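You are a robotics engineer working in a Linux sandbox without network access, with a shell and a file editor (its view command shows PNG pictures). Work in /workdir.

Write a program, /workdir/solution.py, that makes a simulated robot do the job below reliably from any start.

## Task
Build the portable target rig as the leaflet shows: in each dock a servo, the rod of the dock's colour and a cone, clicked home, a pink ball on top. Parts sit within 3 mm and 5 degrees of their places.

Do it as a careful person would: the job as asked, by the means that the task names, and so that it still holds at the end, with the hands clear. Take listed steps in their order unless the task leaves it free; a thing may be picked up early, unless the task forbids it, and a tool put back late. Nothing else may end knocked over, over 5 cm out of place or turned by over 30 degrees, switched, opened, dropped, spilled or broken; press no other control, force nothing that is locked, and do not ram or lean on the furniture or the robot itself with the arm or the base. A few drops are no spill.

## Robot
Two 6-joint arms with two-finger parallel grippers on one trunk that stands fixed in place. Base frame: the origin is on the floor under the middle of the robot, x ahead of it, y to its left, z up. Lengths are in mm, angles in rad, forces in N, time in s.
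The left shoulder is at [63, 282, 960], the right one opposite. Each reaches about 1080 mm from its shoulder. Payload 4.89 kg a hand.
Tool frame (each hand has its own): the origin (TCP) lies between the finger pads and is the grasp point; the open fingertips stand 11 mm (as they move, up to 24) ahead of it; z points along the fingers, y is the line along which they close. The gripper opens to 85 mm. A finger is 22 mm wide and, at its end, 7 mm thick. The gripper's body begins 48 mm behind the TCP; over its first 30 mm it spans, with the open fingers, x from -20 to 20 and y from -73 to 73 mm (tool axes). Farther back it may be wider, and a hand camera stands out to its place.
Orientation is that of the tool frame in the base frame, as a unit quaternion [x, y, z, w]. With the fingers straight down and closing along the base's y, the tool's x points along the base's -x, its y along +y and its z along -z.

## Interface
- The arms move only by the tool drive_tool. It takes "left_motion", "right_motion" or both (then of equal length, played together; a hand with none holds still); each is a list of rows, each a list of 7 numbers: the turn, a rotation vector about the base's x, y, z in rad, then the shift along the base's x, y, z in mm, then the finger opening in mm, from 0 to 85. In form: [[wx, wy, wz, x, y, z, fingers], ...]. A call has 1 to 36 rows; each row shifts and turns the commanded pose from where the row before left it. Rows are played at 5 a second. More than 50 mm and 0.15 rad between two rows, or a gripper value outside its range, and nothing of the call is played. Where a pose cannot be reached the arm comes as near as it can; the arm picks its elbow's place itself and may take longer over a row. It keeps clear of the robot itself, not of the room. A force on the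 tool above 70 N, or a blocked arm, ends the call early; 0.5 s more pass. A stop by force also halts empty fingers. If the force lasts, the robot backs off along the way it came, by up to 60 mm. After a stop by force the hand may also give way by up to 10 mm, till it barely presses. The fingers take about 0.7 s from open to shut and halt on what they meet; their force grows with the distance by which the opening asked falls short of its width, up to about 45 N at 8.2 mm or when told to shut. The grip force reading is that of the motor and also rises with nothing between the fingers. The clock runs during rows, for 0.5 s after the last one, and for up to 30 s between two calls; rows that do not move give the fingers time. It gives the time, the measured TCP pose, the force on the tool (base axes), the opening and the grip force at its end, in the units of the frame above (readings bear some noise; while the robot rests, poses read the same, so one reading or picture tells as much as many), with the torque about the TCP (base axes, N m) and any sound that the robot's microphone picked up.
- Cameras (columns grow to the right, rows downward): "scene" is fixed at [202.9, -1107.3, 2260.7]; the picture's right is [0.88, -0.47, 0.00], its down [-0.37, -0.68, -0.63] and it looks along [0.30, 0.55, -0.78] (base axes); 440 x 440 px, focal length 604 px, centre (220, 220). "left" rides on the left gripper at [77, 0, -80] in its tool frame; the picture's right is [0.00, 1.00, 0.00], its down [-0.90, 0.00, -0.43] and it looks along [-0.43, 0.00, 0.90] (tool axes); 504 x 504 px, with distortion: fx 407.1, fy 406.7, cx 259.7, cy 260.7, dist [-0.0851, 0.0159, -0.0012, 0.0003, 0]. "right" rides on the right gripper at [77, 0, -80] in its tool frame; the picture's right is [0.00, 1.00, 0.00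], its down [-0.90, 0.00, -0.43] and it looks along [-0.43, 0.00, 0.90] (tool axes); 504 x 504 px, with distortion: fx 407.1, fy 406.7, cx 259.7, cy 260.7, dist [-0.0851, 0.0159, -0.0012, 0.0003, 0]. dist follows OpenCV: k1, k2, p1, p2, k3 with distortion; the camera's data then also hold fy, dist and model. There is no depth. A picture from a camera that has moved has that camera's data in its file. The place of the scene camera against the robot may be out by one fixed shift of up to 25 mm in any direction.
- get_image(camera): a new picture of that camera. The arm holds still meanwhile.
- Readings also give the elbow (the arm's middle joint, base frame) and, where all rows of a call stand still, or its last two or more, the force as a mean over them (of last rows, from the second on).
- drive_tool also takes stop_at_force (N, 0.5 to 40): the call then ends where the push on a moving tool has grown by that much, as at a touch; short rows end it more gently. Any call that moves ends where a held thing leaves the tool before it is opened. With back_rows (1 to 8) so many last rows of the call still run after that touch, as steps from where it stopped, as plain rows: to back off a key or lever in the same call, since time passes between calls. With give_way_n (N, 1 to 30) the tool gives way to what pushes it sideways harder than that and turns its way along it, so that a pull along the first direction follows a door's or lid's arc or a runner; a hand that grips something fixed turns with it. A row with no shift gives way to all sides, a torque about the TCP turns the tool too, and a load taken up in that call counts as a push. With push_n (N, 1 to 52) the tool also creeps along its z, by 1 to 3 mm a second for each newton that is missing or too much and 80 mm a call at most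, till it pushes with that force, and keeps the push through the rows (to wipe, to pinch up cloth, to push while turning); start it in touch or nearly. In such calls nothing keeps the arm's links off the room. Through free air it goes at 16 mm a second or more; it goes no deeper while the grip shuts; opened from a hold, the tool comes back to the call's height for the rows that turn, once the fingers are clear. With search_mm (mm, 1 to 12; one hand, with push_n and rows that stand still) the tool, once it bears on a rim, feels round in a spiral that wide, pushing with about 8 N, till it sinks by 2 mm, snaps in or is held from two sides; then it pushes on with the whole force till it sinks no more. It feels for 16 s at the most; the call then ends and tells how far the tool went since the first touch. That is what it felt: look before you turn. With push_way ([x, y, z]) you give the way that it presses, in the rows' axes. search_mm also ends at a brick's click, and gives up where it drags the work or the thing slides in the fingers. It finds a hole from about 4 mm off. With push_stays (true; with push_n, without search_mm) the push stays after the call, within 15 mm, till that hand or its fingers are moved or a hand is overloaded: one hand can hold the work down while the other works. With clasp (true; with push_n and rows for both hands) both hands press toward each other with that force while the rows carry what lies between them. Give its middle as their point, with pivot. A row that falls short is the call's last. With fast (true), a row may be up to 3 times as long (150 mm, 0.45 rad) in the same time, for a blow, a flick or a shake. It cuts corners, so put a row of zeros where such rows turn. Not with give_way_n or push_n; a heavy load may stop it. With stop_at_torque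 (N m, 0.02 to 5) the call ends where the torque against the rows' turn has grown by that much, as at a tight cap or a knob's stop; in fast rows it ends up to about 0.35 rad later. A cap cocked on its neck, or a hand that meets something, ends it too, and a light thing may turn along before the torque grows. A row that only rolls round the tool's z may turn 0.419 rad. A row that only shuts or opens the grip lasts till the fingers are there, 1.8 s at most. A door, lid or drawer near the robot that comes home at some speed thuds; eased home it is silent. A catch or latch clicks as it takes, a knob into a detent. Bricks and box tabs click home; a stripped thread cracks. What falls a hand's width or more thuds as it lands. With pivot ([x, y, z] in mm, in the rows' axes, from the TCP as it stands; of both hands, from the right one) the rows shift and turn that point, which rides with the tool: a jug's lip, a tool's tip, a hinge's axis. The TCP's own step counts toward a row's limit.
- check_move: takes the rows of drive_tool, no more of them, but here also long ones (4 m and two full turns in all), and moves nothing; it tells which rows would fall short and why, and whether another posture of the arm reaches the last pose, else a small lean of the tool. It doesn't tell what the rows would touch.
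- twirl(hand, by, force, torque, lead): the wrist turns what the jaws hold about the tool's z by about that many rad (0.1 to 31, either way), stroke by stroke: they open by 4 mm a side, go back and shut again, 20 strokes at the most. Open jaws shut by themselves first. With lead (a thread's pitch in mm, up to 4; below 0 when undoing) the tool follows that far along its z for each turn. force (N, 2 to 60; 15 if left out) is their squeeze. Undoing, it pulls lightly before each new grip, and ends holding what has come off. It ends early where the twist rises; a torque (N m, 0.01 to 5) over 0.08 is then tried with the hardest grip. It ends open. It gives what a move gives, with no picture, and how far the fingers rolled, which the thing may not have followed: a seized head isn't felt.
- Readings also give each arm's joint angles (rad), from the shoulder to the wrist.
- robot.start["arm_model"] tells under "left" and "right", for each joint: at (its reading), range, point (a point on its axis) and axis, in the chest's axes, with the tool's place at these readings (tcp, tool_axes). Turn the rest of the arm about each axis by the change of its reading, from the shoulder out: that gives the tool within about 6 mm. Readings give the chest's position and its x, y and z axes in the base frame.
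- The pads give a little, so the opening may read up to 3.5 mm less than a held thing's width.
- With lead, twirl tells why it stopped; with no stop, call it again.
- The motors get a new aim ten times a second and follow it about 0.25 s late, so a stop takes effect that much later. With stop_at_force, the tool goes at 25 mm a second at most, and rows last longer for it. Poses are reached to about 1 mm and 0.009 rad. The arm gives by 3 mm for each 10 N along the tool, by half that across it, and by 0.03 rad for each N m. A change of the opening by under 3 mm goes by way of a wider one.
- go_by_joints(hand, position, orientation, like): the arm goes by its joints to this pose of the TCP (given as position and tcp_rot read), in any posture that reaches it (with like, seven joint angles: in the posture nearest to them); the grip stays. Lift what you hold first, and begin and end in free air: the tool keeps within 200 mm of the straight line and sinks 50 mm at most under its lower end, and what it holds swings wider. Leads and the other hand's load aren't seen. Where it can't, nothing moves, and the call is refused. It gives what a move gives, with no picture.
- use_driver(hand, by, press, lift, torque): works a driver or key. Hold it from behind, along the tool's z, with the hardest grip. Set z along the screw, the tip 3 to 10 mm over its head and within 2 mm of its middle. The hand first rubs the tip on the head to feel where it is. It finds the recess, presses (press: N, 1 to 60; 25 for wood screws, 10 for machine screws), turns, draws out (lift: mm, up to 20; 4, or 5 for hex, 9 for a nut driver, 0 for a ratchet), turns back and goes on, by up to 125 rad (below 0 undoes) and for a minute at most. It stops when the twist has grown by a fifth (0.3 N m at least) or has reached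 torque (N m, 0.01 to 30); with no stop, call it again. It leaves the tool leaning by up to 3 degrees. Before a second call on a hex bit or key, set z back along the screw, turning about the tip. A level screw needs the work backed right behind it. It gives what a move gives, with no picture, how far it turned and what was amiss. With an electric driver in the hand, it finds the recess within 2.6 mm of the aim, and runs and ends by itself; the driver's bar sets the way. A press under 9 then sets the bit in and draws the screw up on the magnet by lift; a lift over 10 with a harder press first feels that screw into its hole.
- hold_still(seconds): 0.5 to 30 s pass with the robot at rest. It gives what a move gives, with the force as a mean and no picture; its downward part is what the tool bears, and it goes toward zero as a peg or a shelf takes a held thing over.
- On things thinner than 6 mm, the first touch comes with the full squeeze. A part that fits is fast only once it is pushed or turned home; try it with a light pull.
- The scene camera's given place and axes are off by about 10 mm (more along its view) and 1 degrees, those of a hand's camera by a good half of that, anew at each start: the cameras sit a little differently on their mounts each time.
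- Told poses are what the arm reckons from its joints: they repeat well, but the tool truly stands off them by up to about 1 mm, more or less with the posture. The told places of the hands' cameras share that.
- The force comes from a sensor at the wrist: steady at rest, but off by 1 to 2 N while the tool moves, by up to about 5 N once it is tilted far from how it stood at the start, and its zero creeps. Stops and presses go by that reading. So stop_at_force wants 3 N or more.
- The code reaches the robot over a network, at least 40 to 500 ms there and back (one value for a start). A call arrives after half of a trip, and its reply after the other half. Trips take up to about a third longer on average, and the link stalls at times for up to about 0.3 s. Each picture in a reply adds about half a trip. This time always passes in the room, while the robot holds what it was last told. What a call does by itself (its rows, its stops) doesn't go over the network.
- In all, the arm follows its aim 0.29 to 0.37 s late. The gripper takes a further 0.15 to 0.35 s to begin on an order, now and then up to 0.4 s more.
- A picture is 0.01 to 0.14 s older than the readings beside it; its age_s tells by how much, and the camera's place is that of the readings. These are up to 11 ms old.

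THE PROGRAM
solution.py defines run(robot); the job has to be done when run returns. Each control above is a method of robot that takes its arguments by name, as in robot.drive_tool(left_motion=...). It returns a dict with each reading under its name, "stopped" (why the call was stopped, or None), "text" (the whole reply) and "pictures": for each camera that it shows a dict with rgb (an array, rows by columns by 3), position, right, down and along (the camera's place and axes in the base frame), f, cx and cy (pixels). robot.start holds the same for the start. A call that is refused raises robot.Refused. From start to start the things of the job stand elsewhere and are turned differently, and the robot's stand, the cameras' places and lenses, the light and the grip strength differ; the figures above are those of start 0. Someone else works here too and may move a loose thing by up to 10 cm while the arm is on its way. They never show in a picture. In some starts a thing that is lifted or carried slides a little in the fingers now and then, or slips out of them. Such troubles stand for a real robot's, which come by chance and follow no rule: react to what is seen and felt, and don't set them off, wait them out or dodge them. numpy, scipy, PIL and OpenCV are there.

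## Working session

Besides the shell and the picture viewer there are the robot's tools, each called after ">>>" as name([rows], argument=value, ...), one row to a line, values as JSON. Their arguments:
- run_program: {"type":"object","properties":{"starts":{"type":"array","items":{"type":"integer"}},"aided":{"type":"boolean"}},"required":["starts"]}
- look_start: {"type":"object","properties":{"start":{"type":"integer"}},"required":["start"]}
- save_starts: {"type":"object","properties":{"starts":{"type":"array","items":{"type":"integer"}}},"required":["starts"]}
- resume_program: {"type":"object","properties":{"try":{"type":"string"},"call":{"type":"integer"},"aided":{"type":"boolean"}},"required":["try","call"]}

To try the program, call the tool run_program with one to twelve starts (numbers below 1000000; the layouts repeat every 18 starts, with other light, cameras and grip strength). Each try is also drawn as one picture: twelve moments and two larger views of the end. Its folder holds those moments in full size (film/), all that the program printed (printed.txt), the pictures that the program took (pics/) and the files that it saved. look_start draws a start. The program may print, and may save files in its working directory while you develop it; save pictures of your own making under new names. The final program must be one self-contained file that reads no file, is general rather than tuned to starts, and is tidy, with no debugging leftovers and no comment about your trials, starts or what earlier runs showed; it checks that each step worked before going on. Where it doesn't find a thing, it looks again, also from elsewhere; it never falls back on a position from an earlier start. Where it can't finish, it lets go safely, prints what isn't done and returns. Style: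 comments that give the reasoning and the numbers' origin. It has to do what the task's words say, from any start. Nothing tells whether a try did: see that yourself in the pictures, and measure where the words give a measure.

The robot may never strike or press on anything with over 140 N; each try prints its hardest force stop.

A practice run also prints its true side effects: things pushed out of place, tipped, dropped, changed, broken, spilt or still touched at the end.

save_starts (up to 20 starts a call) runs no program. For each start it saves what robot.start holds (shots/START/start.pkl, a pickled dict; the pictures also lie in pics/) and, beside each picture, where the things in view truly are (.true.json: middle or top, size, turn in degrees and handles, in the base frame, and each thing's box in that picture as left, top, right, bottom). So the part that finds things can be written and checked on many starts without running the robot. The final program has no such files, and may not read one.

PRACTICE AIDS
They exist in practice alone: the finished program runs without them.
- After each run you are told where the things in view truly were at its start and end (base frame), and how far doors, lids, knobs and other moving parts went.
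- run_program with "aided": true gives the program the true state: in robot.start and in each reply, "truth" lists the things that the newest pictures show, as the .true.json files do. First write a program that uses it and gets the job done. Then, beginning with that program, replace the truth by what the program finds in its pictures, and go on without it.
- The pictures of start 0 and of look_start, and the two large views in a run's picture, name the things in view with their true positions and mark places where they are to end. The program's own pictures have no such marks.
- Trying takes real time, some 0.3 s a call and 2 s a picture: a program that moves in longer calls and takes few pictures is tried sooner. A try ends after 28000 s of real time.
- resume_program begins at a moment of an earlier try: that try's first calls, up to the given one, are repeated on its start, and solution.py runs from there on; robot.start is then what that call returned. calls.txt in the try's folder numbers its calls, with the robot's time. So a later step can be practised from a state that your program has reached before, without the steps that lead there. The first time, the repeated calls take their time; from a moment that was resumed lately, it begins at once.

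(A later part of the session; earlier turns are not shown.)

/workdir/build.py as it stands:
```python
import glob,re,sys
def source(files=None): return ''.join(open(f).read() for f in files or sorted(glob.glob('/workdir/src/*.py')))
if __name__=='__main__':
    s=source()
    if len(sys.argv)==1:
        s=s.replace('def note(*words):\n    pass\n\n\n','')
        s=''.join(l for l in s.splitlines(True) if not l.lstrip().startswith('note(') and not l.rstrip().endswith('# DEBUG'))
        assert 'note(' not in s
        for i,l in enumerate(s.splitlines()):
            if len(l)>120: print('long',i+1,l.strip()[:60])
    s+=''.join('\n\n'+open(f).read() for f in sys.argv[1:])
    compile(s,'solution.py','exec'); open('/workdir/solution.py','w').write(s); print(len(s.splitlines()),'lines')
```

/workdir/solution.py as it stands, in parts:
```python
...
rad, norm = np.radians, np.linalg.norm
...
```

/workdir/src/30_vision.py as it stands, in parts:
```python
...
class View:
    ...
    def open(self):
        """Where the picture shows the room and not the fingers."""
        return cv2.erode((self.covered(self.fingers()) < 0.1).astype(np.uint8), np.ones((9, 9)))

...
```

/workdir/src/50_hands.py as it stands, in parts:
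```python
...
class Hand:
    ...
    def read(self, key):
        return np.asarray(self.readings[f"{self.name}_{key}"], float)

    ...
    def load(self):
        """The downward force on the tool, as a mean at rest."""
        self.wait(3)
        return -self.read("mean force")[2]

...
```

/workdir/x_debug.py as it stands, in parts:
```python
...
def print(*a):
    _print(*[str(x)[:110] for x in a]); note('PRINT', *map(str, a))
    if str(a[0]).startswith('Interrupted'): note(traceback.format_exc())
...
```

>>> run_program(starts=[54,55,56,57,58,59])

```text
start 54: the program ran to its end; ended at 1344 s after 533 calls; force stops 0; side effects: none; picture: runs/023_start54/film.png
truly, at the start (base frame, mm): target ball middle [1002.0, -189.0, 769.0], turned -57.0 degrees; target ball middle [979.0, 19.0, 769.0], turned 96.0 degrees; target ball middle [717.0, -556.0, 769.0], turned -177.0 degrees; target ball middle [661.0, -289.0, 769.0], turned -20.0 degrees; target ball middle [642.0, -398.0, 769.0], turned -156.0 degrees; target servo middle [1092.0, 350.0, 782.0], turned -132.0 degrees; red grip rod middle [801.0, 276.0, 787.0], turned -82.0 degrees; ball cone middle [893.0, -193.0, 779.0], turned -9.0 degrees; target servo middle [657.0, 21.0, 782.0], turned -57.0 degrees; blue grip rod middle [855.0, 390.0, 827.0], turned -82.0 degrees; ball cone middle [912.0, -268.0, 779.0], turned 81.0 degrees; target servo middle [673.0, 158.0, 782.0], turned -136.0 degrees; yellow grip rod middle [791.0, 345.0, 797.0], turned -82.0 degrees; ball cone middle [1049.0, -338.0, 769.0], turned 43.0 degrees; target servo middle [712.0, 320.0, 782.0], turned 147.0 degrees; green grip rod middle [875.0, 252.0, 817.0], turned -82.0 degrees
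truly, at the end (base frame, mm): target ball middle [1002.0, -189.0, 769.0], turned -57.0 degrees; target ball middle [870.0, 55.0, 1048.0], turned 95.0 degrees; target ball middle [790.0, -20.0, 988.0], turned -126.0 degrees; target ball middle [790.0, -170.0, 1008.0], turned -5.0 degrees; target ball middle [870.0, -95.0, 1028.0], turned -127.0 degrees; target servo middle [870.0, 55.0, 795.0], turned -90.0 degrees; red grip rod middle [801.0, 276.0, 787.0], turned -82.0 degrees; ball cone middle [893.0, -193.0, 779.0], turned -9.0 degrees; target servo middle [118.0, -147.0, 59.0], turned -96.0 degrees; blue grip rod middle [870.0, 55.0, 902.0], turned -97.0 degrees; ball cone middle [790.0, -170.0, 959.0], turned 127.0 degrees; target servo middle [870.0, -95.0, 795.0], turned -90.0 degrees; yellow grip rod middle [790.0, -20.0, 872.0], turned -109.0 degrees; ball cone middle [870.0, -95.0, 979.0], turned 56.0 degrees; target servo middle [790.0, -170.0, 795.0], turned 90.0 degrees; green grip rod middle [870.0, -95.0, 892.0], turned -112.0 degrees
the servo has slipped from the fingers; looking again
Not done: the servo in the red dock, the rod in the red dock, the cone in the red dock, the ball in the red dock.

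start 55: the program ran to its end; ended at 1026 s after 426 calls; force stops 0; side effects: none; picture: runs/023_start55/film.png
truly, at the start (base frame, mm): target ball middle [971.0, -193.0, 769.0], turned 88.0 degrees; target ball middle [671.0, -135.0, 769.0], turned 175.0 degrees; target ball middle [781.0, -568.0, 769.0], turned -60.0 degrees; target ball middle [656.0, -233.0, 769.0], turned 126.0 degrees; target ball middle [612.0, -414.0, 769.0], turned 93.0 degrees; target servo middle [719.0, 475.0, 782.0], turned -89.0 degrees; red grip rod middle [843.0, 268.0, 787.0], turned -84.0 degrees; ball cone middle [974.0, 44.0, 769.0], turned -165.0 degrees; target servo middle [705.0, 395.0, 782.0], turned 156.0 degrees; blue grip rod middle [901.0, 380.0, 827.0], turned -84.0 degrees; ball cone middle [829.0, -150.0, 779.0], turned -56.0 degrees; target servo middle [834.0, 509.0, 782.0], turned -175.0 degrees; yellow grip rod middle [835.0, 338.0, 797.0], turned -84.0 degrees; ball cone middle [839.0, -242.0, 759.0], turned -83.0 degrees; target servo middle [974.0, 474.0, 782.0], turned -179.0 degrees; green grip rod middle [916.0, 241.0, 817.0], turned -84.0 degrees
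truly, at the end (base frame, mm): target ball middle [790.0, -170.0, 1008.0], turned 56.0 degrees; target ball middle [790.0, 130.0, 968.0], turned -169.0 degrees; target ball middle [790.0, -20.0, 988.0], turned -30.0 degrees; target ball middle [870.0, 55.0, 1048.0], turned 156.0 degrees; target ball middle [870.0, -95.0, 1028.0], turned 93.0 degrees; target servo middle [870.0, -95.0, 795.0], turned -90.0 degrees; red grip rod middle [790.0, 130.0, 862.0], turned -98.0 degrees; ball cone middle [790.0, -20.0, 939.0], turned -103.0 degrees; target servo middle [790.0, -170.0, 795.0], turned 90.0 degrees; blue grip rod middle [870.0, 55.0, 902.0], turned -105.0 degrees; ball cone middle [870.0, 55.0, 999.0], turned -44.0 degrees; target servo middle [870.0, 55.0, 795.0], turned 90.0 degrees; yellow grip rod middle [790.0, -20.0, 872.0], turned -96.0 degrees; ball cone middle [790.0, -170.0, 959.0], turned -99.0 degrees; target servo middle [790.0, -20.0, 795.0], turned 90.0 degrees; green grip rod middle [870.0, -95.0, 892.0], turned -113.0 degrees
the cone is not where it was; looking again
the fingers did not get the ball; looking again
The rig is built.

start 56: the program ran to its end; ended at 881 s after 369 calls; force stops 0; side effects: none; picture: runs/023_start56/film.png
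truly, at the start (base frame, mm): target ball middle [1061.0, -321.0, 769.0], turned 79.0 degrees; target ball middle [684.0, -608.0, 769.0], turned 23.0 degrees; target ball middle [880.0, -608.0, 769.0], turned -138.0 degrees; target ball middle [638.0, -343.0, 769.0], turned -30.0 degrees; target ball middle [653.0, -486.0, 769.0], turned 36.0 degrees; target servo middle [693.0, 333.0, 782.0], turned -4.0 degrees; red grip rod middle [801.0, 271.0, 787.0], turned -91.0 degrees; ball cone middle [876.0, -32.0, 779.0], turned 35.0 degrees; target servo middle [721.0, 217.0, 782.0], turned 26.0 degrees; blue grip rod middle [873.0, 375.0, 827.0], turned -91.0 degrees; ball cone middle [674.0, -220.0, 769.0], turned -44.0 degrees; target servo middle [692.0, 388.0, 782.0], turned -15.0 degrees; yellow grip rod middle [802.0, 341.0, 797.0], turned -91.0 degrees; ball cone middle [1019.0, -474.0, 769.0], turned -170.0 degrees; target servo middle [662.0, -31.0, 782.0], turned -168.0 degrees; green grip rod middle [871.0, 235.0, 817.0], turned -91.0 degrees
truly, at the end (base frame, mm): target ball middle [790.0, -220.0, 1008.0], turned 80.0 degrees; target ball middle [870.0, 5.0, 1048.0], turned 68.0 degrees; target ball middle [790.0, -70.0, 988.0], turned -108.0 degrees; target ball middle [790.0, 80.0, 968.0], turned -13.0 degrees; target ball middle [870.0, -145.0, 1028.0], turned 52.0 degrees; target servo middle [790.0, -70.0, 795.0], turned -90.0 degrees; red grip rod middle [790.0, 80.0, 862.0], turned -107.0 degrees; ball cone middle [790.0, 80.0, 919.0], turned 53.0 degrees; target servo middle [870.0, -145.0, 795.0], turned 90.0 degrees; blue grip rod middle [870.0, 5.0, 902.0], turned -119.0 degrees; ball cone middle [790.0, -70.0, 939.0], turned -29.0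 degrees; target servo middle [870.0, 5.0, 795.0], turned -90.0 degrees; yellow grip rod middle [790.0, -70.0, 872.0], turned -131.0 degrees; ball cone middle [870.0, -145.0, 979.0], turned -125.0 degrees; target servo middle [790.0, -220.0, 795.0], turned -90.0 degrees; green grip rod middle [870.0, -145.0, 892.0], turned -120.0 degrees
The rig is built.

start 57: the program ran to its end; ended at 952 s after 392 calls; force stops 0; side effects: none; picture: runs/023_start57/film.png
truly, at the start (base frame, mm): target ball middle [1022.0, -71.0, 769.0], turned -178.0 degrees; target ball middle [973.0, 54.0, 769.0], turned -25.0 degrees; target ball middle [782.0, -467.0, 769.0], turned -173.0 degrees; target ball middle [683.0, -35.0, 769.0], turned 94.0 degrees; target ball middle [621.0, -223.0, 769.0], turned 79.0 degrees; target servo middle [994.0, 334.0, 782.0], turned -81.0 degrees; red grip rod middle [835.0, 395.0, 787.0], turned -91.0 degrees; ball cone middle [793.0, -265.0, 771.0], turned -170.0 degrees; target servo middle [735.0, 337.0, 782.0], turned 120.0 degrees; blue grip rod middle [907.0, 499.0, 827.0], turned -91.0 degrees; ball cone middle [811.0, -41.0, 779.0], turned -3.0 degrees; target servo middle [1005.0, 478.0, 782.0], turned 173.0 degrees; yellow grip rod middle [836.0, 465.0, 797.0], turned -91.0 degrees; ball cone middle [981.0, -483.0, 769.0], turned 146.0 degrees; target servo middle [701.0, 487.0, 782.0], turned -37.0 degrees; green grip rod middle [905.0, 359.0, 817.0], turned -91.0 degrees
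truly, at the end (base frame, mm): target ball middle [790.0, -70.0, 1008.0], turned 159.0 degrees; target ball middle [790.0, 80.0, 988.0], turned -29.0 degrees; target ball middle [870.0, 5.0, 1028.0], turned -142.0 degrees; target ball middle [790.0, 230.0, 968.0], turned 123.0 degrees; target ball middle [870.0, 155.0, 1048.0], turned 109.0 degrees; target servo middle [870.0, 155.0, 795.0], turned -90.0 degrees; red grip rod middle [790.0, 230.0, 862.0], turned -102.0 degrees; ball cone middle [790.0, 80.0, 939.0], turned -139.0 degrees; target servo middle [790.0, -70.0, 795.0], turned 90.0 degrees; blue grip rod middle [870.0, 155.0, 902.0], turned -123.0 degrees; ball cone middle [790.0, 230.0, 919.0], turned 27.0 degrees; target servo middle [790.0, 230.0, 795.0], turned 90.0 degrees; yellow grip rod middle [790.0, 80.0, 872.0], turned -125.0 degrees; ball cone middle [870.0, 155.0, 999.0], turned -171.0 degrees; target servo middle [790.0, 80.0, 795.0], turned -90.0 degrees; green grip rod middle [870.0, 5.0, 892.0], turned -109.0 degrees
the fingers did not get the cone; looking again
The rig is built.

start 58: the program ran to its end; ended at 952 s after 361 calls; force stops 0; side effects: none; picture: runs/023_start58/film.png
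truly, at the start (base frame, mm): target ball middle [787.0, -134.0, 775.0], turned -77.0 degrees; target ball middle [783.0, -270.0, 775.0], turned -90.0 degrees; target ball middle [645.0, -306.0, 769.0], turned -107.0 degrees; target ball middle [679.0, 56.0, 769.0], turned -176.0 degrees; target ball middle [611.0, -198.0, 769.0], turned -95.0 degrees; target servo middle [714.0, 423.0, 782.0], turned 145.0 degrees; red grip rod middle [796.0, 385.0, 787.0], turned -97.0 degrees; ball cone middle [988.0, -65.0, 769.0], turned -169.0 degrees; target servo middle [975.0, 405.0, 782.0], turned 9.0 degrees; blue grip rod middle [877.0, 481.0, 827.0], turned -97.0 degrees; ball cone middle [849.0, -437.0, 769.0], turned 49.0 degrees; target servo middle [969.0, 235.0, 782.0], turned -88.0 degrees; yellow grip rod middle [804.0, 455.0, 797.0], turned -97.0 degrees; ball cone middle [770.0, -434.0, 769.0], turned -22.0 degrees; target servo middle [715.0, 353.0, 782.0], turned 141.0 degrees; green grip rod middle [861.0, 342.0, 817.0], turned -97.0 degrees
truly, at the end (base frame, mm): target ball middle [790.0, 80.0, 988.0], turned 9.0 degrees; target ball middle [790.0, -70.0, 1008.0], turned -74.0 degrees; target ball middle [870.0, 5.0, 1028.0], turned -92.0 degrees; target ball middle [870.0, 155.0, 1048.0], turned -176.0 degrees; target ball middle [790.0, 230.0, 968.0], turned -44.0 degrees; target servo middle [870.0, 155.0, 795.0], turned 90.0 degrees; red grip rod middle [790.0, 230.0, 862.0], turned -111.0 degrees; ball cone middle [870.0, 5.0, 979.0], turned 177.0 degrees; target servo middle [790.0, 230.0, 795.0], turned 90.0 degrees; blue grip rod middle [870.0, 155.0, 902.0], turned -130.0 degrees; ball cone middle [790.0, 80.0, 939.0], turned 97.0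 degrees; target servo middle [790.0, -70.0, 795.0], turned -90.0 degrees; yellow grip rod middle [790.0, 80.0, 872.0], turned -126.0 degrees; ball cone middle [790.0, 230.0, 919.0], turned 22.0 degrees; target servo middle [790.0, 80.0, 795.0], turned 90.0 degrees; green grip rod middle [870.0, 5.0, 892.0], turned -118.0 degrees
The rig is built.

start 59: the program ran to its end; ended at 920 s after 402 calls; force stops 0; side effects: none; picture: runs/023_start59/film.png
truly, at the start (base frame, mm): target ball middle [920.0, -455.0, 769.0], turned 43.0 degrees; target ball middle [739.0, -264.0, 775.0], turned -89.0 degrees; target ball middle [730.0, -462.0, 769.0], turned 150.0 degrees; target ball middle [663.0, -221.0, 775.0], turned -89.0 degrees; target ball middle [689.0, -16.0, 769.0], turned 89.0 degrees; target servo middle [1030.0, 515.0, 782.0], turned -10.0 degrees; red grip rod middle [814.0, 381.0, 787.0], turned -59.0 degrees; ball cone middle [993.0, -115.0, 769.0], turned 161.0 degrees; target servo middle [706.0, 212.0, 782.0], turned -147.0 degrees; blue grip rod middle [820.0, 507.0, 827.0], turned -59.0 degrees; ball cone middle [917.0, -314.0, 779.0], turned 176.0 degrees; target servo middle [996.0, 234.0, 782.0], turned 153.0 degrees; yellow grip rod middle [778.0, 441.0, 797.0], turned -59.0 degrees; ball cone middle [953.0, 62.0, 757.0], turned 32.0 degrees; target servo middle [1034.0, 403.0, 782.0], turned -143.0 degrees; green grip rod middle [892.0, 387.0, 817.0], turned -59.0 degrees
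truly, at the end (base frame, mm): target ball middle [870.0, 5.0, 1028.0], turned 74.0 degrees; target ball middle [790.0, -70.0, 1008.0], turned -74.0 degrees; target ball middle [790.0, 80.0, 988.0], turned -166.0 degrees; target ball middle [870.0, 155.0, 1048.0], turned -61.0 degrees; target ball middle [790.0, 230.0, 968.0], turned 118.0 degrees; target servo middle [790.0, 230.0, 795.0], turned -90.0 degrees; red grip rod middle [790.0, 230.0, 862.0], turned -74.0 degrees; ball cone middle [790.0, 80.0, 939.0], turned -178.0 degrees; target servo middle [870.0, 5.0, 795.0], turned -89.0 degrees; blue grip rod middle [870.0, 155.0, 902.0], turned -93.0 degrees; ball cone middle [870.0, 155.0, 999.0], turned -153.0 degrees; target servo middle [790.0, 80.0, 795.0], turned 90.0 degrees; yellow grip rod middle [790.0, 80.0, 872.0], turned -92.0 degrees; ball cone middle [870.0, 5.0, 979.0], turned 18.0 degrees; target servo middle [870.0, 155.0, 795.0], turned -90.0 degrees; green grip rod middle [870.0, 5.0, 892.0], turned -87.0 degrees
the cone has slid in the fingers; looking again
The rig is built.
```

```bash
cd /workdir; grep -n -B6 -A2 "left the tool" runs/023_start54/calls.txt | cut -c1-260 | head -30; ls runs/023_start54/pics | wc -l
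```

```text
386
```

View /workdir/runs/023_start54/film.png

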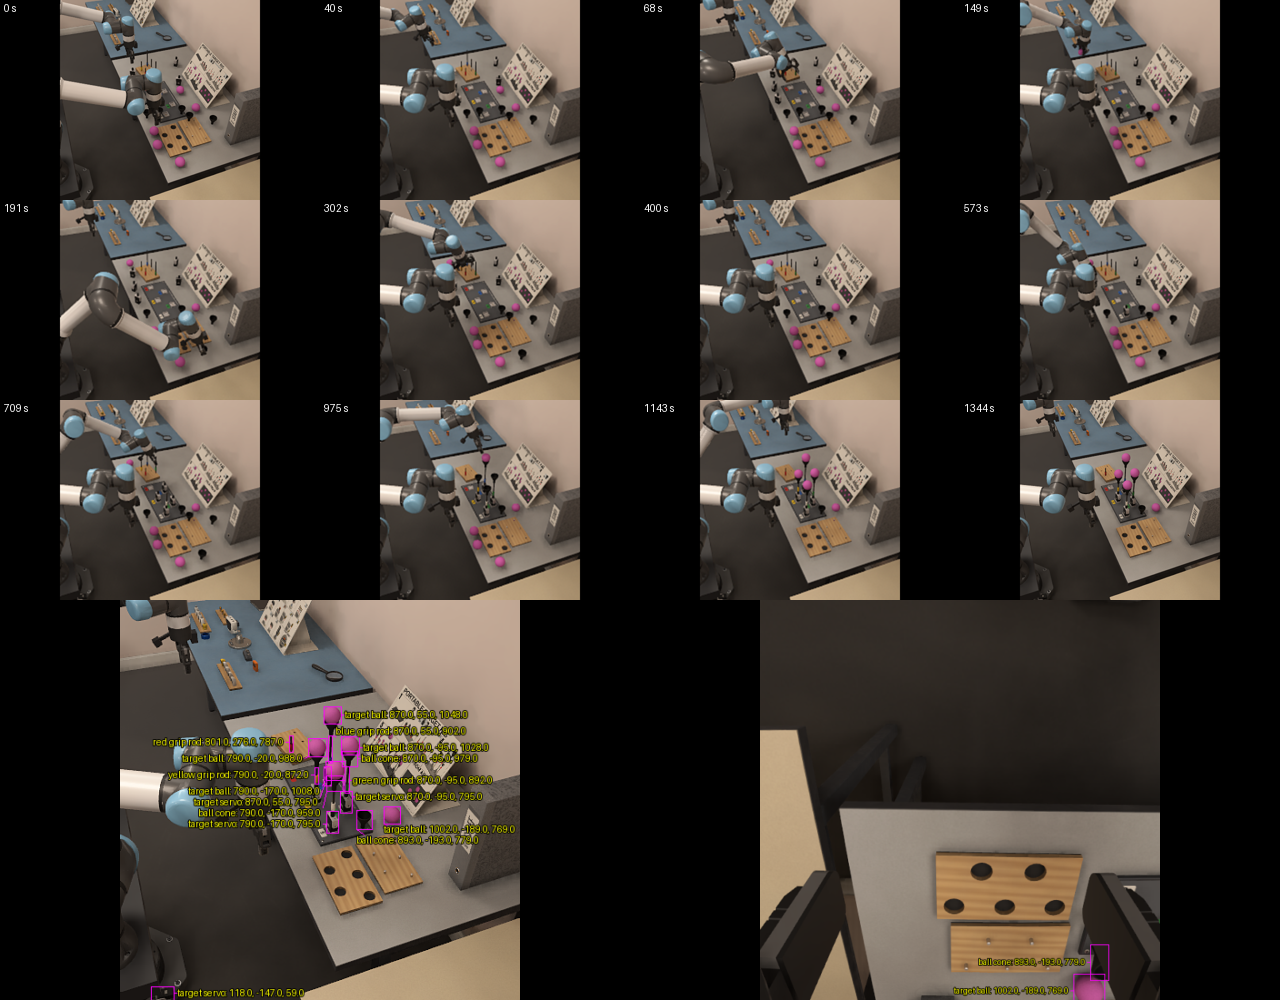

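```bash
cd /workdir && head -5 runs/023_start54/calls.txt | cut -c1-300; grep -n -i "stop\|thud" runs/023_start54/calls.txt | cut -c1-250 | head; awk '{print}' runs/023_start54/calls.txt | sed -n 85,125p | cut -c1-200
```

```text
1 2.1 s drive_tool
2 5.8 s drive_tool
3 6.1 s get_image
4 8.7 s drive_tool
5 9.1 s get_image
85 224.3 s drive_tool
86 226.7 s drive_tool
87 227.0 s get_image
88 230.5 s drive_tool
89 230.8 s get_image
90 233.3 s drive_tool
91 236.2 s drive_tool
92 238.2 s drive_tool
93 238.6 s get_image
94 242.0 s drive_tool
95 242.4 s get_image
96 245.4 s drive_tool
97 245.8 s get_image
98 248.4 s drive_tool
99 248.8 s get_image
100 251.4 s drive_tool
101 251.8 s get_image
102 285.3 s drive_tool
103 288.4 s drive_tool
104 288.7 s get_image
105 291.4 s drive_tool
106 291.7 s get_image
107 294.3 s drive_tool
108 294.6 s get_image
109 297.2 s drive_tool
110 297.6 s get_image
111 302.4 s drive_tool
112 302.7 s get_image
113 308.9 s drive_tool
114 309.3 s get_image
115 313.3 s drive_tool
116 313.7 s get_image
117 316.3 s drive_tool
118 316.6 s get_image
119 319.4 s drive_tool
120 319.8 s get_image
121 322.7 s drive_tool
122 323.0 s get_image
123 325.9 s drive_tool
124 326.2 s get_image
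125 328.5 s drive_tool
```

```bash
cd /workdir && sed -n 66,92p runs/023_start54/calls.txt | tr '\n' ';'; ls runs/023_start54/pics | sed -n 1,90p | tr '\n' ' ' | cut -c1-1500; python3 - <<'E'
import json,glob
for f in sorted(glob.glob('/workdir/runs/023_start54/pics/*.json'))[28:42]:
    d=json.load(open(f)); print(f[-16:], d.get('position'), d.get('along'))
E
```

```text
66 171.0 s drive_tool;67 174.7 s drive_tool;68 175.0 s get_image;69 179.7 s drive_tool;70 182.5 s drive_tool;71 183.7 s drive_tool;72 186.6 s drive_tool;73 186.9 s get_image;74 191.1 s drive_tool;75 191.4 s get_image;76 196.0 s drive_tool;77 198.0 s drive_tool;78 200.2 s drive_tool;79 200.6 s get_image;80 210.9 s drive_tool;81 215.6 s drive_tool;82 215.9 s get_image;83 220.4 s drive_tool;84 223.0 s drive_tool;85 224.3 s drive_tool;86 226.7 s drive_tool;87 227.0 s get_image;88 230.5 s drive_tool;89 230.8 s get_image;90 233.3 s drive_tool;91 236.2 s drive_tool;92 238.2 s drive_tool;000_left.json 000_left.png 000_right.json 000_right.png 000_scene.json 000_scene.png 004_left.json 004_left.png 006_left.json 006_left.png 009_left.json 009_left.png 011_left.json 011_left.png 014_left.json 014_left.png 017_left.json 017_left.png 019_left.json 019_left.png 022_left.json 022_left.png 024_left.json 024_left.png 027_left.json 027_left.png 029_left.json 029_left.png 033_right.json 033_right.png 036_right.json 036_right.png 038_right.json 038_right.png 041_right.json 041_right.png 043_right.json 043_right.png 046_right.json 046_right.png 048_right.json 048_right.png 051_right.json 051_right.png 053_right.json 053_right.png 056_right.json 056_right.png 058_right.json 058_right.png 064_left.json 064_left.png 071_left.json 071_left.png 075_left.json 075_left.png 080_left.json 080_left.png 086_right.json 086_right.png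 092_right.json 092_right.png 095_right.json 095_right.png 099_right.json 099_right.png 103_right.json 103_right.png 109_right.json 109_right.png 111_right.json 111_right.png 116_right.json 116_right.png 118_right.json 118_right.png 120_right.json 120_right.png 122_right.json 122_right.png 125_right.json 125_right.png 129_left.json 129_left.png 131_left.json 131_left.png 133_left.json 133_left.png 135_left.json 135_left.png 
cs/080_left.json [628.1, 444.7, 911.2] [0.588, 0.1574, -0.7934]
s/086_right.json [616.9, -198.8, 914.6] [0.7282, 0.2148, -0.6509]
s/092_right.json [644.6, -190.2, 887.3] [0.7287, 0.2141, -0.6505]
s/095_right.json [749.1, -534.1, 877.0] [0.7376, -0.1887, -0.6483]
s/099_right.json [721.5, -525.9, 906.0] [0.7359, -0.1949, -0.6484]
s/103_right.json [543.7, -50.5, 898.1] [0.6389, 0.412, -0.6497]
s/109_right.json [567.1, -35.8, 861.9] [0.6387, 0.4125, -0.6496]
s/111_right.json [644.0, -117.5, 887.5] [0.7361, 0.17, -0.6551]
s/116_right.json [568.9, -4.3, 1084.7] [0.47, -0.2428, -0.8486]
s/118_right.json [538.3, -215.7, 1053.1] [0.5515, 0.3278, -0.7671]
s/120_right.json [698.8, -285.5, 1083.8] [0.1242, 0.5169, -0.847]
s/122_right.json [690.8, -152.0, 1131.6] [0.141, 0.1575, -0.9774]
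s/125_right.json [631.5, -112.8, 1122.8] [0.3, 0.0496, -0.9526]
cs/129_left.json [626.7, 685.6, 1201.9] [0.4236, -0.0014, -0.9059]
```

```bash
cd /workdir && cat > drops.py <<'E'
import glob,re,sys
for f in sorted(glob.glob('/workdir/runs/*/log.txt')):
    run=f.split('/')[-2]
    if run[:3] in ('014','015','016','017') or (len(sys.argv)>1 and run[:3]<sys.argv[1]): continue
    L=open(f).read().splitlines(); mv=''
    for i,l in enumerate(L):
        if ' move ' in l: mv=l.split('move ')[1]
        if 'PRINT' in l and 'slipped' in l:
            st=[x for x in L[max(0,i-4):i] if 'left the tool' in x]
            st=(re.search(r'\[(.*?)\]',st[-1]).group(1)+' row'+re.search(r'row (\d+)',st[-1]).group(1)+' '+st[-1].split('}')[-1]) if st else '-'
            fo=[]
            for x in L[i+1:i+40]:
                if ' move ' in x: break
                if 'found' in x: fo.append(x.split('found ')[1])
            print(run,mv[:62],'| at',st,'|',fo[:2])
E
python3 drops.py
```

```text
009_start0 right ball(717,-555,768 l0)->red cost 5.6 tilt 0 w58 | at - | []
009_start0 right ball(642,-397,768 l0)->red cost 5.7 tilt 0 w58 | at 641.3 -397.7 794.0 row6  None | []
009_start0 right ball(646,-387,768 l0)->red cost 5.6 tilt 0 w58 | at - | []
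009_start0 right ball(717,-542,769 l0)->red cost 5.7 tilt 0 w58 | at - | []
009_start0 right ball(711,-524,769 l0)->red cost 5.9 tilt 0 w58 | at - | []
009_start0 right ball(1003,-187,768 l0)->red cost 6.1 tilt 0 w58 | at - | []
009_start0 right ball(989,-206,769 l0)->red cost 5.9 tilt 0 w58 | at 986.9 -209.4 776.2 row1  None | []
009_start0 right ball(967,-215,769 l0)->red cost 5.9 tilt 0 w58 | at - | []
009_start0 right ball(963,-218,769 l0)->red cost 6.1 tilt 0 w58 | at - | []
009_start0 right ball(649,-368,768 l0)->red cost 6.6 tilt 0 w58 | at - | []
012_start4 left white(870,410,806 l0)->white cost 4.5 tilt 32 w8 | at 822.4 61.0 947.5 row15  thud | ['white [924.8 174.0 754.6] 99.51']
012_start6 left servo(663,260,781 l0)->white cost 3.9 tilt 24 w47 | at 813.3 -30.2 860.5 row12  None | ['servo [738.0 35.4 763.7] 89.81']
012_start9 left servo(984,52,782 l0)->red cost 4.3 tilt 32 w47 | at 849.1 517.8 859.9 row27  None | ['servo [813.8 521.3 783.0] 0.00']
013_start10 right servo(661,49,781 l0)->white cost 3.7 tilt 24 w47 | at - | ['servo [664.1 49.6 782.2] 0.00']
013_start10 right servo(664,49,782 l0)->white cost 3.7 tilt 24 w47 | at - | ['servo [708.8 -58.1 758.4] 87.47']
013_start10 left servo(742,263,781 l0)->yellow cost 4.2 tilt 24 w47 | at - | ['servo [741.3 197.5 782.1] 0.00']
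013_start10 left servo(802,410,781 l0)->blue cost 4.3 tilt 12 w26 | at - | ['servo [795.6 238.5 766.5] 76.84']
013_start10 left red(902,231,786 l0)->red cost 4.4 tilt 24 w8 | at - | ['red [828.0 101.3 756.6] 90.24']
013_start10 right ball(846,-622,767 l0)->yellow cost 7.7 tilt 0 w58 | at - | ['ball [896.6 -234.8 778.7] 0.00']
013_start10 right ball(962,-243,768 l0)->white cost 8.3 tilt 0 w58 | at - | ['ball [1039.5 -255.4 769.0] 0.00']
013_start11 left servo(661,202,781 l0)->green cost 4.1 tilt 24 w47 | at - | ['servo [694.7 231.4 766.4] 76.89']
013_start11 left servo(744,304,781 l0)->yellow cost 4.3 tilt 12 w26 | at - | ['servo [738.6 300.4 782.1] 0.00']
013_start11 left green(948,348,775 l90)->green cost 6.7 tilt 45 w8 | at 879.9 74.5 1036.0 row23  thud | ['green [990.5 -31.8 753.5] 90.25']
013_start11 left red(882,273,785 l0)->red cost 4.4 tilt 24 w8 | at - | ['red [997.8 177.3 746.6] 89.47']
013_start11 right ball(651,-380,768 l0)->blue cost 11.4 tilt 0 w58 | at - | ['ball [679.2 -61.9 768.9] 0.00']
013_start11 right ball(783,-282,773 l0)->green cost 10.7 tilt 0 w58 | at - | ['ball [732.9 -290.5 780.5] 0.00']
013_start12 left servo(652,166,781 l0)->white cost 4.1 tilt 32 w47 | at - | ['servo [652.6 167.3 781.7] 0.00']
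013_start12 left servo(983,51,782 l0)->red cost 7.8 tilt 32 w15 | at - | ['servo [696.7 57.3 756.6] 96.32']
013_start12 left yellow(761,283,796 l0)->yellow cost 4.4 tilt 24 w8 | at - | ['yellow [762.3 284.5 796.4] 0.00']
013_start12 left blue(830,321,826 l0)->blue cost 4.4 tilt 24 w8 | at - | ['blue [878.4 117.0 750.5] 86.02']
013_start12 right red(764,214,786 l0)->red cost 4.4 tilt 24 w8 | at - | ['red [612.6 -138.0 746.8] 89.34']
013_start12 left ball(664,-225,769 l0)->red cost 7.4 tilt 0 w58 | at - | ['ball [649.2 -205.7 769.3] 0.00']
013_start13 left servo(1035,44,782 l0)->red cost 9.1 tilt 40 w15 | at - | ['servo [896.6 4.7 776.2] 78.53']
013_start13 left servo(730,135,765 l78)->red cost 6.6 tilt 48 w26 | at - | ['servo [794.0 -49.3 774.1] 89.93']
013_start13 left servo(730,135,765 l77)->red cost 6.6 tilt 48 w26 | at - | ['servo [772.0 27.1 774.2] 76.24']
013_start13 left green(883,187,816 l0)->green cost 4.7 tilt 40 w8 | at - | ['green [832.0 -141.5 756.0] 91.56']
013_start13 left blue(945,313,826 l0)->blue cost 4.4 tilt 24 w8 | at - | ['blue [1088.7 97.3 746.1] 90.94']
013_start13 right cone(858,-563,777 l0)->white cost 3.7 tilt 24 w48 | at - | ['cone [823.5 -366.0 758.5] 66.78']
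018_start41 left servo(1034,402,783 l0)->blue cost 4.7 tilt 32 w47 | at 980.0 377.1 950.5 row8  thud | ['servo [953.2 486.7 766.5] 76.78']
019_start44 right ball(731,-464,768 l0)->yellow cost 8.8 tilt 0 w58 | at 737.4 -425.8 815.3 row4  None | ['ball [732.9 -433.4 769.5] 0.00']
019_start44 right ball(1070,-190,769 l0)->white cost 9.7 tilt 0 w58 | at 1065.2 -191.5 810.5 row9  None | ['ball [1059.9 -192.8 768.8] 0.00']
019_start46 right servo(661,49,781 l0)->white cost 3.7 tilt 24 w47 | at 787.7 -220.2 835.6 row13  None | ['servo [752.7 -200.7 776.4] 76.89']
019_start46 left servo(801,411,781 l0)->blue cost 4.3 tilt 12 w26 | at 835.5 309.8 872.0 row9  None | ['servo [866.5 450.3 753.6] 89.82']
019_start47 right ball(662,84,768 l0)->yellow cost 8.2 tilt 0 w58 | at 659.3 85.5 816.8 row9  None | ['ball [660.2 84.0 769.2] 0.00']
019_start52 right cone(957,-134,768 l0)->green cost 3.9 tilt 12 w48 | at 894.9 -129.0 1052.0 row11  thud | ['cone [839.5 -188.2 778.9] 179.65']
019_start53 left cone(683,39,768 l0)->blue cost 3.7 tilt 24 w48 | at 865.3 57.8 1063.4 row13  thud | ['cone [735.6 89.6 762.5] 77.02']
022_start47 right ball(651,-380,767 l0)->blue cost 11.7 tilt 0 w58 | at 652.2 -379.8 804.3 row8  None | ['ball [651.1 -380.5 768.2] 0.00']
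022_start51 left cone(964,39,768 l0)->[732.0 616.0 768.8] cost 3.8 tilt 32 | at 776.7 351.0 876.0 row15  thud, thud | []
022_start51 left servo(1041,573,782 l0)->blue cost 4.9 tilt 32 w26 | at 971.0 332.2 903.6 row14  thud | ['servo [944.4 462.6 753.8] 89.45']
```

```bash
cd /workdir && python3 - <<'E'
from PIL import Image
im=Image.new('RGB',(1512,504))
for k,n in enumerate(['103','109','111']):
    im.paste(Image.open(f'runs/023_start54/pics/{n}_right.png'),(504*k,0))
im.save('/tmp/a.png')
E
```

```text
(no output)
```

View /tmp/a.png

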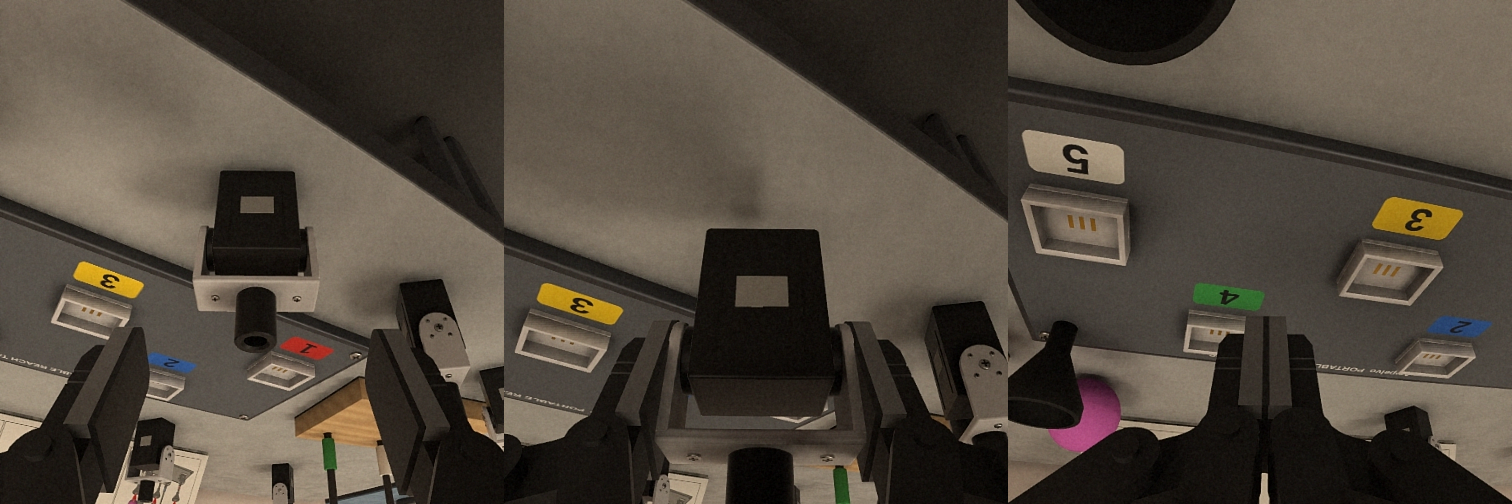

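```bash
cd /workdir && cat > exp.py <<'E'
import sys
opening=float(sys.argv[1]); step=float(sys.argv[2])
open('/workdir/solution.py','w').write(f'''
import numpy as np
def run(robot):
    def show(r): print(r["t"], r["right_position"], r["right_finger_gap"], r["right_gripper_force"], r["right_force"], r.get("heard"), r["stopped"])
    show(robot.start)
    o={opening}
    d=np.array([213.,-116,15]); n=int(np.ceil(np.linalg.norm(d)/{step}))
    r=robot.drive_tool(right_motion=[[0,0,0,0,0,0,o]]*3); show(r)
    r=robot.drive_tool(right_motion=[[0,0,0,*map(float,d/n),o]]*n+[[0,0,0,0,0,0,o]]); show(r)
    r=robot.hold_still(seconds=2); show(r)
''')
E
python3 exp.py 0 40
```

```text
(no output)
```

>>> resume_program(try="023_start54", call=86)

```text
start 54: the program ran to its end; ended at 234 s after 3 calls; force stops 0; side effects: rt servo2 is still touched; picture: runs/024_start54/film.png
truly, at the start (base frame, mm): target ball middle [1002.0, -189.0, 769.0], turned -57.0 degrees; target ball middle [979.0, 19.0, 769.0], turned 96.0 degrees; target ball middle [717.0, -556.0, 769.0], turned -177.0 degrees; target ball middle [661.0, -289.0, 769.0], turned -20.0 degrees; target ball middle [642.0, -398.0, 769.0], turned -156.0 degrees; target servo middle [1092.0, 350.0, 782.0], turned -132.0 degrees; red grip rod middle [801.0, 276.0, 787.0], turned -82.0 degrees; ball cone middle [893.0, -193.0, 779.0], turned -9.0 degrees; target servo middle [657.0, 21.0, 782.0], turned -57.0 degrees; blue grip rod middle [855.0, 390.0, 827.0], turned -82.0 degrees; ball cone middle [912.0, -268.0, 779.0], turned 81.0 degrees; target servo middle [673.0, 158.0, 782.0], turned -136.0 degrees; yellow grip rod middle [791.0, 345.0, 797.0], turned -82.0 degrees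; ball cone middle [1049.0, -338.0, 769.0], turned 43.0 degrees; target servo middle [712.0, 320.0, 782.0], turned 147.0 degrees; green grip rod middle [875.0, 252.0, 817.0], turned -82.0 degrees
truly, at the end (base frame, mm): target ball middle [1002.0, -189.0, 769.0], turned -57.0 degrees; target ball middle [733.0, 472.0, 769.0], turned 125.0 degrees; target ball middle [717.0, -556.0, 769.0], turned -177.0 degrees; target ball middle [661.0, -289.0, 769.0], turned -20.0 degrees; target ball middle [642.0, -398.0, 769.0], turned -156.0 degrees; target servo middle [1092.0, 350.0, 782.0], turned -132.0 degrees; red grip rod middle [801.0, 276.0, 787.0], turned -82.0 degrees; ball cone middle [893.0, -193.0, 779.0], turned -9.0 degrees; target servo middle [862.0, -99.0, 805.0], turned -57.0 degrees; blue grip rod middle [855.0, 390.0, 827.0], turned -82.0 degrees; ball cone middle [912.0, -268.0, 779.0], turned 81.0 degrees; target servo middle [673.0, 158.0, 782.0], turned -136.0 degrees; yellow grip rod middle [791.0, 345.0, 797.0], turned -82.0 degrees; ball cone middle [1049.0, -338.0, 769.0], turned 43.0 degrees; target servo middle [712.0, 320.0, 782.0], turned 147.0 degrees; green grip rod middle [875.0, 252.0, 817.0], turned -82.0 degrees
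226.7 [653.8, 20.0, 820.2] 48.0 25.2 [0.0, -0.8, -0.8] None None
228.3 [653.8, 20.0, 820.2] 48.0 25.3 [0.0, -0.7, -1.0] None None
231.0 [867.2, -96.8, 835.0] 48.0 25.4 [-0.1, -0.6, -1.1] None None
233.9 [867.1, -96.5, 835.2] 48.0 26.0 [-0.2, -0.8, -0.6] None None
```

```bash
cd /workdir && cat > solution.py <<'E'
def run(robot):
    print(robot.start["text"][:900])
E
```

```text
(no output)
```

>>> resume_program(try="023_start54", call=88)

```text
start 54: the program ran to its end; ended at 231 s after 0 calls; force stops 0; side effects: none; picture: runs/025_start54/film.png
truly, at the start (base frame, mm): target ball middle [1002.0, -189.0, 769.0], turned -57.0 degrees; target ball middle [979.0, 19.0, 769.0], turned 96.0 degrees; target ball middle [717.0, -556.0, 769.0], turned -177.0 degrees; target ball middle [661.0, -289.0, 769.0], turned -20.0 degrees; target ball middle [642.0, -398.0, 769.0], turned -156.0 degrees; target servo middle [1092.0, 350.0, 782.0], turned -132.0 degrees; red grip rod middle [801.0, 276.0, 787.0], turned -82.0 degrees; ball cone middle [893.0, -193.0, 779.0], turned -9.0 degrees; target servo middle [657.0, 21.0, 782.0], turned -57.0 degrees; blue grip rod middle [855.0, 390.0, 827.0], turned -82.0 degrees; ball cone middle [912.0, -268.0, 779.0], turned 81.0 degrees; target servo middle [673.0, 158.0, 782.0], turned -136.0 degrees; yellow grip rod middle [791.0, 345.0, 797.0], turned -82.0 degrees; ball cone middle [1049.0, -338.0, 769.0], turned 43.0 degrees; target servo middle [712.0, 320.0, 782.0], turned 147.0 degrees; green grip rod middle [875.0, 252.0, 817.0], turned -82.0 degrees
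truly, at the end (base frame, mm): target ball middle [1002.0, -189.0, 769.0], turned -57.0 degrees; target ball middle [733.0, 472.0, 769.0], turned 125.0 degrees; target ball middle [717.0, -556.0, 769.0], turned -177.0 degrees; target ball middle [661.0, -289.0, 769.0], turned -20.0 degrees; target ball middle [642.0, -398.0, 769.0], turned -156.0 degrees; target servo middle [1092.0, 350.0, 782.0], turned -132.0 degrees; red grip rod middle [801.0, 276.0, 787.0], turned -82.0 degrees; ball cone middle [893.0, -193.0, 779.0], turned -9.0 degrees; target servo middle [118.0, -146.0, 58.0], turned -96.0 degrees; blue grip rod middle [855.0, 390.0, 827.0], turned -82.0 degrees; ball cone middle [912.0, -268.0, 779.0], turned 81.0 degrees; target servo middle [673.0, 158.0, 782.0], turned -136.0 degrees; yellow grip rod middle [791.0, 345.0, 797.0], turned -82.0 degrees; ball cone middle [1049.0, -338.0, 769.0], turned 43.0 degrees; target servo middle [712.0, 320.0, 782.0], turned 147.0 degrees; green grip rod middle [875.0, 252.0, 817.0], turned -82.0 degrees
t: 230.5
left_position: [469.6, 449.6, 1099.6]
left_tcp_rot: [0.003, 1.0, 0.001, 0.001]
left_force: [-0.5, -0.1, -0.5]
left_wrist_torque: [0.0, -0.08, 0.01]
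left_finger_gap: 85.3
left_gripper_force: 0.1
left_joint angles: [-0.405, -0.246, 0.0, 1.895, 1.651, 1.571, -0.41]
left_elbow: [-31.9, 373.0, 1371.9]
right_position: [745.0, -96.6, 845.0]
right_tcp_rot: [-0.105, 0.973, 0.024, 0.204]
right_force: [-0.4, 0.0, -0.2]
right_wrist_torque: [-0.03, -0.06, 0.02]
right_finger_gap: 0.0
right_gripper_force: 19.6
right_joint angles: [0.269, 0.681, 0.0, 1.627, 2.721, 1.588, 0.051]
right_elbow: [315.9, -342.2, 1290.1]
right joints allow a turn about the tool's z of: [2.967, -2.967]
chest position: [0.4, -0.2, 960.0]
chest axes: [[1.0, -0.0002, -0.0002], [0.0002, 1.0, 0.0002], [0.0002, -0.0002, 1.0]]
heard: thud
stopped in row 8 (right hand): the held thing left the tool; the commanded pose is now t
```

```bash
cd /workdir && cat > exp.py <<'E'
import sys
opening=float(sys.argv[1])
open('/workdir/solution.py','w').write(f'''
import numpy as np
def run(robot):
    def show(r): print(r["t"], r["right_position"], r["right_finger_gap"], r["right_gripper_force"], r.get("heard"), (r["stopped"] or "")[:60])
    o={opening}
    z=[0,0,0,0,0,0,o]
    show(robot.drive_tool(right_motion=[z]*2)); show(robot.drive_tool(right_motion=[z]))
    show(robot.drive_tool(right_motion=[[0,0,0,0,0,5,o]]*6+[z],stop_at_force=20))
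    robot.get_image(camera="right")
    a=[0,0,-0.07,19,-24,5,o]; b=[0,0,0,30,6,-3,o]
    show(robot.drive_tool(right_motion=[a]*5+[z]+[b]*4+[z]))
    show(robot.hold_still(seconds=2))
''')
E
python3 exp.py 0
```

```text
(no output)
```

>>> resume_program(try="023_start54", call=83)

```text
start 54: the program ran to its end; ended at 233 s after 6 calls; force stops 0; side effects: none; picture: runs/026_start54/film.png
truly, at the start (base frame, mm): target ball middle [1002.0, -189.0, 769.0], turned -57.0 degrees; target ball middle [979.0, 19.0, 769.0], turned 96.0 degrees; target ball middle [717.0, -556.0, 769.0], turned -177.0 degrees; target ball middle [661.0, -289.0, 769.0], turned -20.0 degrees; target ball middle [642.0, -398.0, 769.0], turned -156.0 degrees; target servo middle [1092.0, 350.0, 782.0], turned -132.0 degrees; red grip rod middle [801.0, 276.0, 787.0], turned -82.0 degrees; ball cone middle [893.0, -193.0, 779.0], turned -9.0 degrees; target servo middle [657.0, 21.0, 782.0], turned -57.0 degrees; blue grip rod middle [855.0, 390.0, 827.0], turned -82.0 degrees; ball cone middle [912.0, -268.0, 779.0], turned 81.0 degrees; target servo middle [673.0, 158.0, 782.0], turned -136.0 degrees; yellow grip rod middle [791.0, 345.0, 797.0], turned -82.0 degrees; ball cone middle [1049.0, -338.0, 769.0], turned 43.0 degrees; target servo middle [712.0, 320.0, 782.0], turned 147.0 degrees; green grip rod middle [875.0, 252.0, 817.0], turned -82.0 degrees
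truly, at the end (base frame, mm): target ball middle [1002.0, -189.0, 769.0], turned -57.0 degrees; target ball middle [733.0, 472.0, 769.0], turned 125.0 degrees; target ball middle [717.0, -556.0, 769.0], turned -177.0 degrees; target ball middle [661.0, -289.0, 769.0], turned -20.0 degrees; target ball middle [642.0, -398.0, 769.0], turned -156.0 degrees; target servo middle [1092.0, 350.0, 782.0], turned -132.0 degrees; red grip rod middle [801.0, 276.0, 787.0], turned -82.0 degrees; ball cone middle [893.0, -193.0, 779.0], turned -9.0 degrees; target servo middle [718.0, -59.0, 784.0], turned -65.0 degrees; blue grip rod middle [855.0, 390.0, 827.0], turned -82.0 degrees; ball cone middle [912.0, -268.0, 779.0], turned 81.0 degrees; target servo middle [673.0, 158.0, 782.0], turned -136.0 degrees; yellow grip rod middle [791.0, 345.0, 797.0], turned -82.0 degrees; ball cone middle [1049.0, -338.0, 769.0], turned 43.0 degrees; target servo middle [712.0, 320.0, 782.0], turned 147.0 degrees; green grip rod middle [875.0, 252.0, 817.0], turned -82.0 degrees
223.0 [653.9, 20.1, 790.6] 48.0 25.3 None 
224.3 [653.9, 20.1, 790.6] 48.0 26.0 None 
226.7 [653.7, 20.0, 820.3] 48.0 25.1 None 
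229.7 [755.4, -98.3, 845.1] 0.0 19.8 None stopped in row 8 (right hand): the held thing left the tool;
232.5 [754.8, -98.5, 844.7] 0.0 20.0 None
```

```bash
cd /workdir && python3 exp.py 44.5
```

```text
(no output)
```

>>> resume_program(try="023_start54", call=83)

```text
start 54: the program ran to its end; ended at 233 s after 6 calls; force stops 0; side effects: rt servo2 is still touched; picture: runs/027_start54/film.png
truly, at the start (base frame, mm): target ball middle [1002.0, -189.0, 769.0], turned -57.0 degrees; target ball middle [979.0, 19.0, 769.0], turned 96.0 degrees; target ball middle [717.0, -556.0, 769.0], turned -177.0 degrees; target ball middle [661.0, -289.0, 769.0], turned -20.0 degrees; target ball middle [642.0, -398.0, 769.0], turned -156.0 degrees; target servo middle [1092.0, 350.0, 782.0], turned -132.0 degrees; red grip rod middle [801.0, 276.0, 787.0], turned -82.0 degrees; ball cone middle [893.0, -193.0, 779.0], turned -9.0 degrees; target servo middle [657.0, 21.0, 782.0], turned -57.0 degrees; blue grip rod middle [855.0, 390.0, 827.0], turned -82.0 degrees; ball cone middle [912.0, -268.0, 779.0], turned 81.0 degrees; target servo middle [673.0, 158.0, 782.0], turned -136.0 degrees; yellow grip rod middle [791.0, 345.0, 797.0], turned -82.0 degrees; ball cone middle [1049.0, -338.0, 769.0], turned 43.0 degrees; target servo middle [712.0, 320.0, 782.0], turned 147.0 degrees; green grip rod middle [875.0, 252.0, 817.0], turned -82.0 degrees
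truly, at the end (base frame, mm): target ball middle [1002.0, -189.0, 769.0], turned -57.0 degrees; target ball middle [733.0, 472.0, 769.0], turned 125.0 degrees; target ball middle [717.0, -556.0, 769.0], turned -177.0 degrees; target ball middle [661.0, -289.0, 769.0], turned -20.0 degrees; target ball middle [642.0, -398.0, 769.0], turned -156.0 degrees; target servo middle [1092.0, 350.0, 782.0], turned -132.0 degrees; red grip rod middle [801.0, 276.0, 787.0], turned -82.0 degrees; ball cone middle [893.0, -193.0, 779.0], turned -9.0 degrees; target servo middle [872.0, -75.0, 825.0], turned -77.0 degrees; blue grip rod middle [855.0, 390.0, 827.0], turned -82.0 degrees; ball cone middle [912.0, -268.0, 779.0], turned 81.0 degrees; target servo middle [673.0, 158.0, 782.0], turned -136.0 degrees; yellow grip rod middle [791.0, 345.0, 797.0], turned -82.0 degrees; ball cone middle [1049.0, -338.0, 769.0], turned 43.0 degrees; target servo middle [712.0, 320.0, 782.0], turned 147.0 degrees; green grip rod middle [875.0, 252.0, 817.0], turned -82.0 degrees
222.3 [653.9, 20.1, 790.6] 48.0 12.2 None 
223.6 [653.9, 20.1, 790.6] 48.0 12.9 None 
226.0 [653.7, 20.0, 820.3] 48.0 12.0 None 
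229.8 [869.0, -76.0, 833.4] 48.0 12.5 None 
232.6 [868.8, -76.1, 833.4] 48.0 12.6 None
```

```bash
cd /workdir
rm exp.py; python3 build.py && cmp solution.py final_v1.py && echo same
```

```text
2279 lines
same
```

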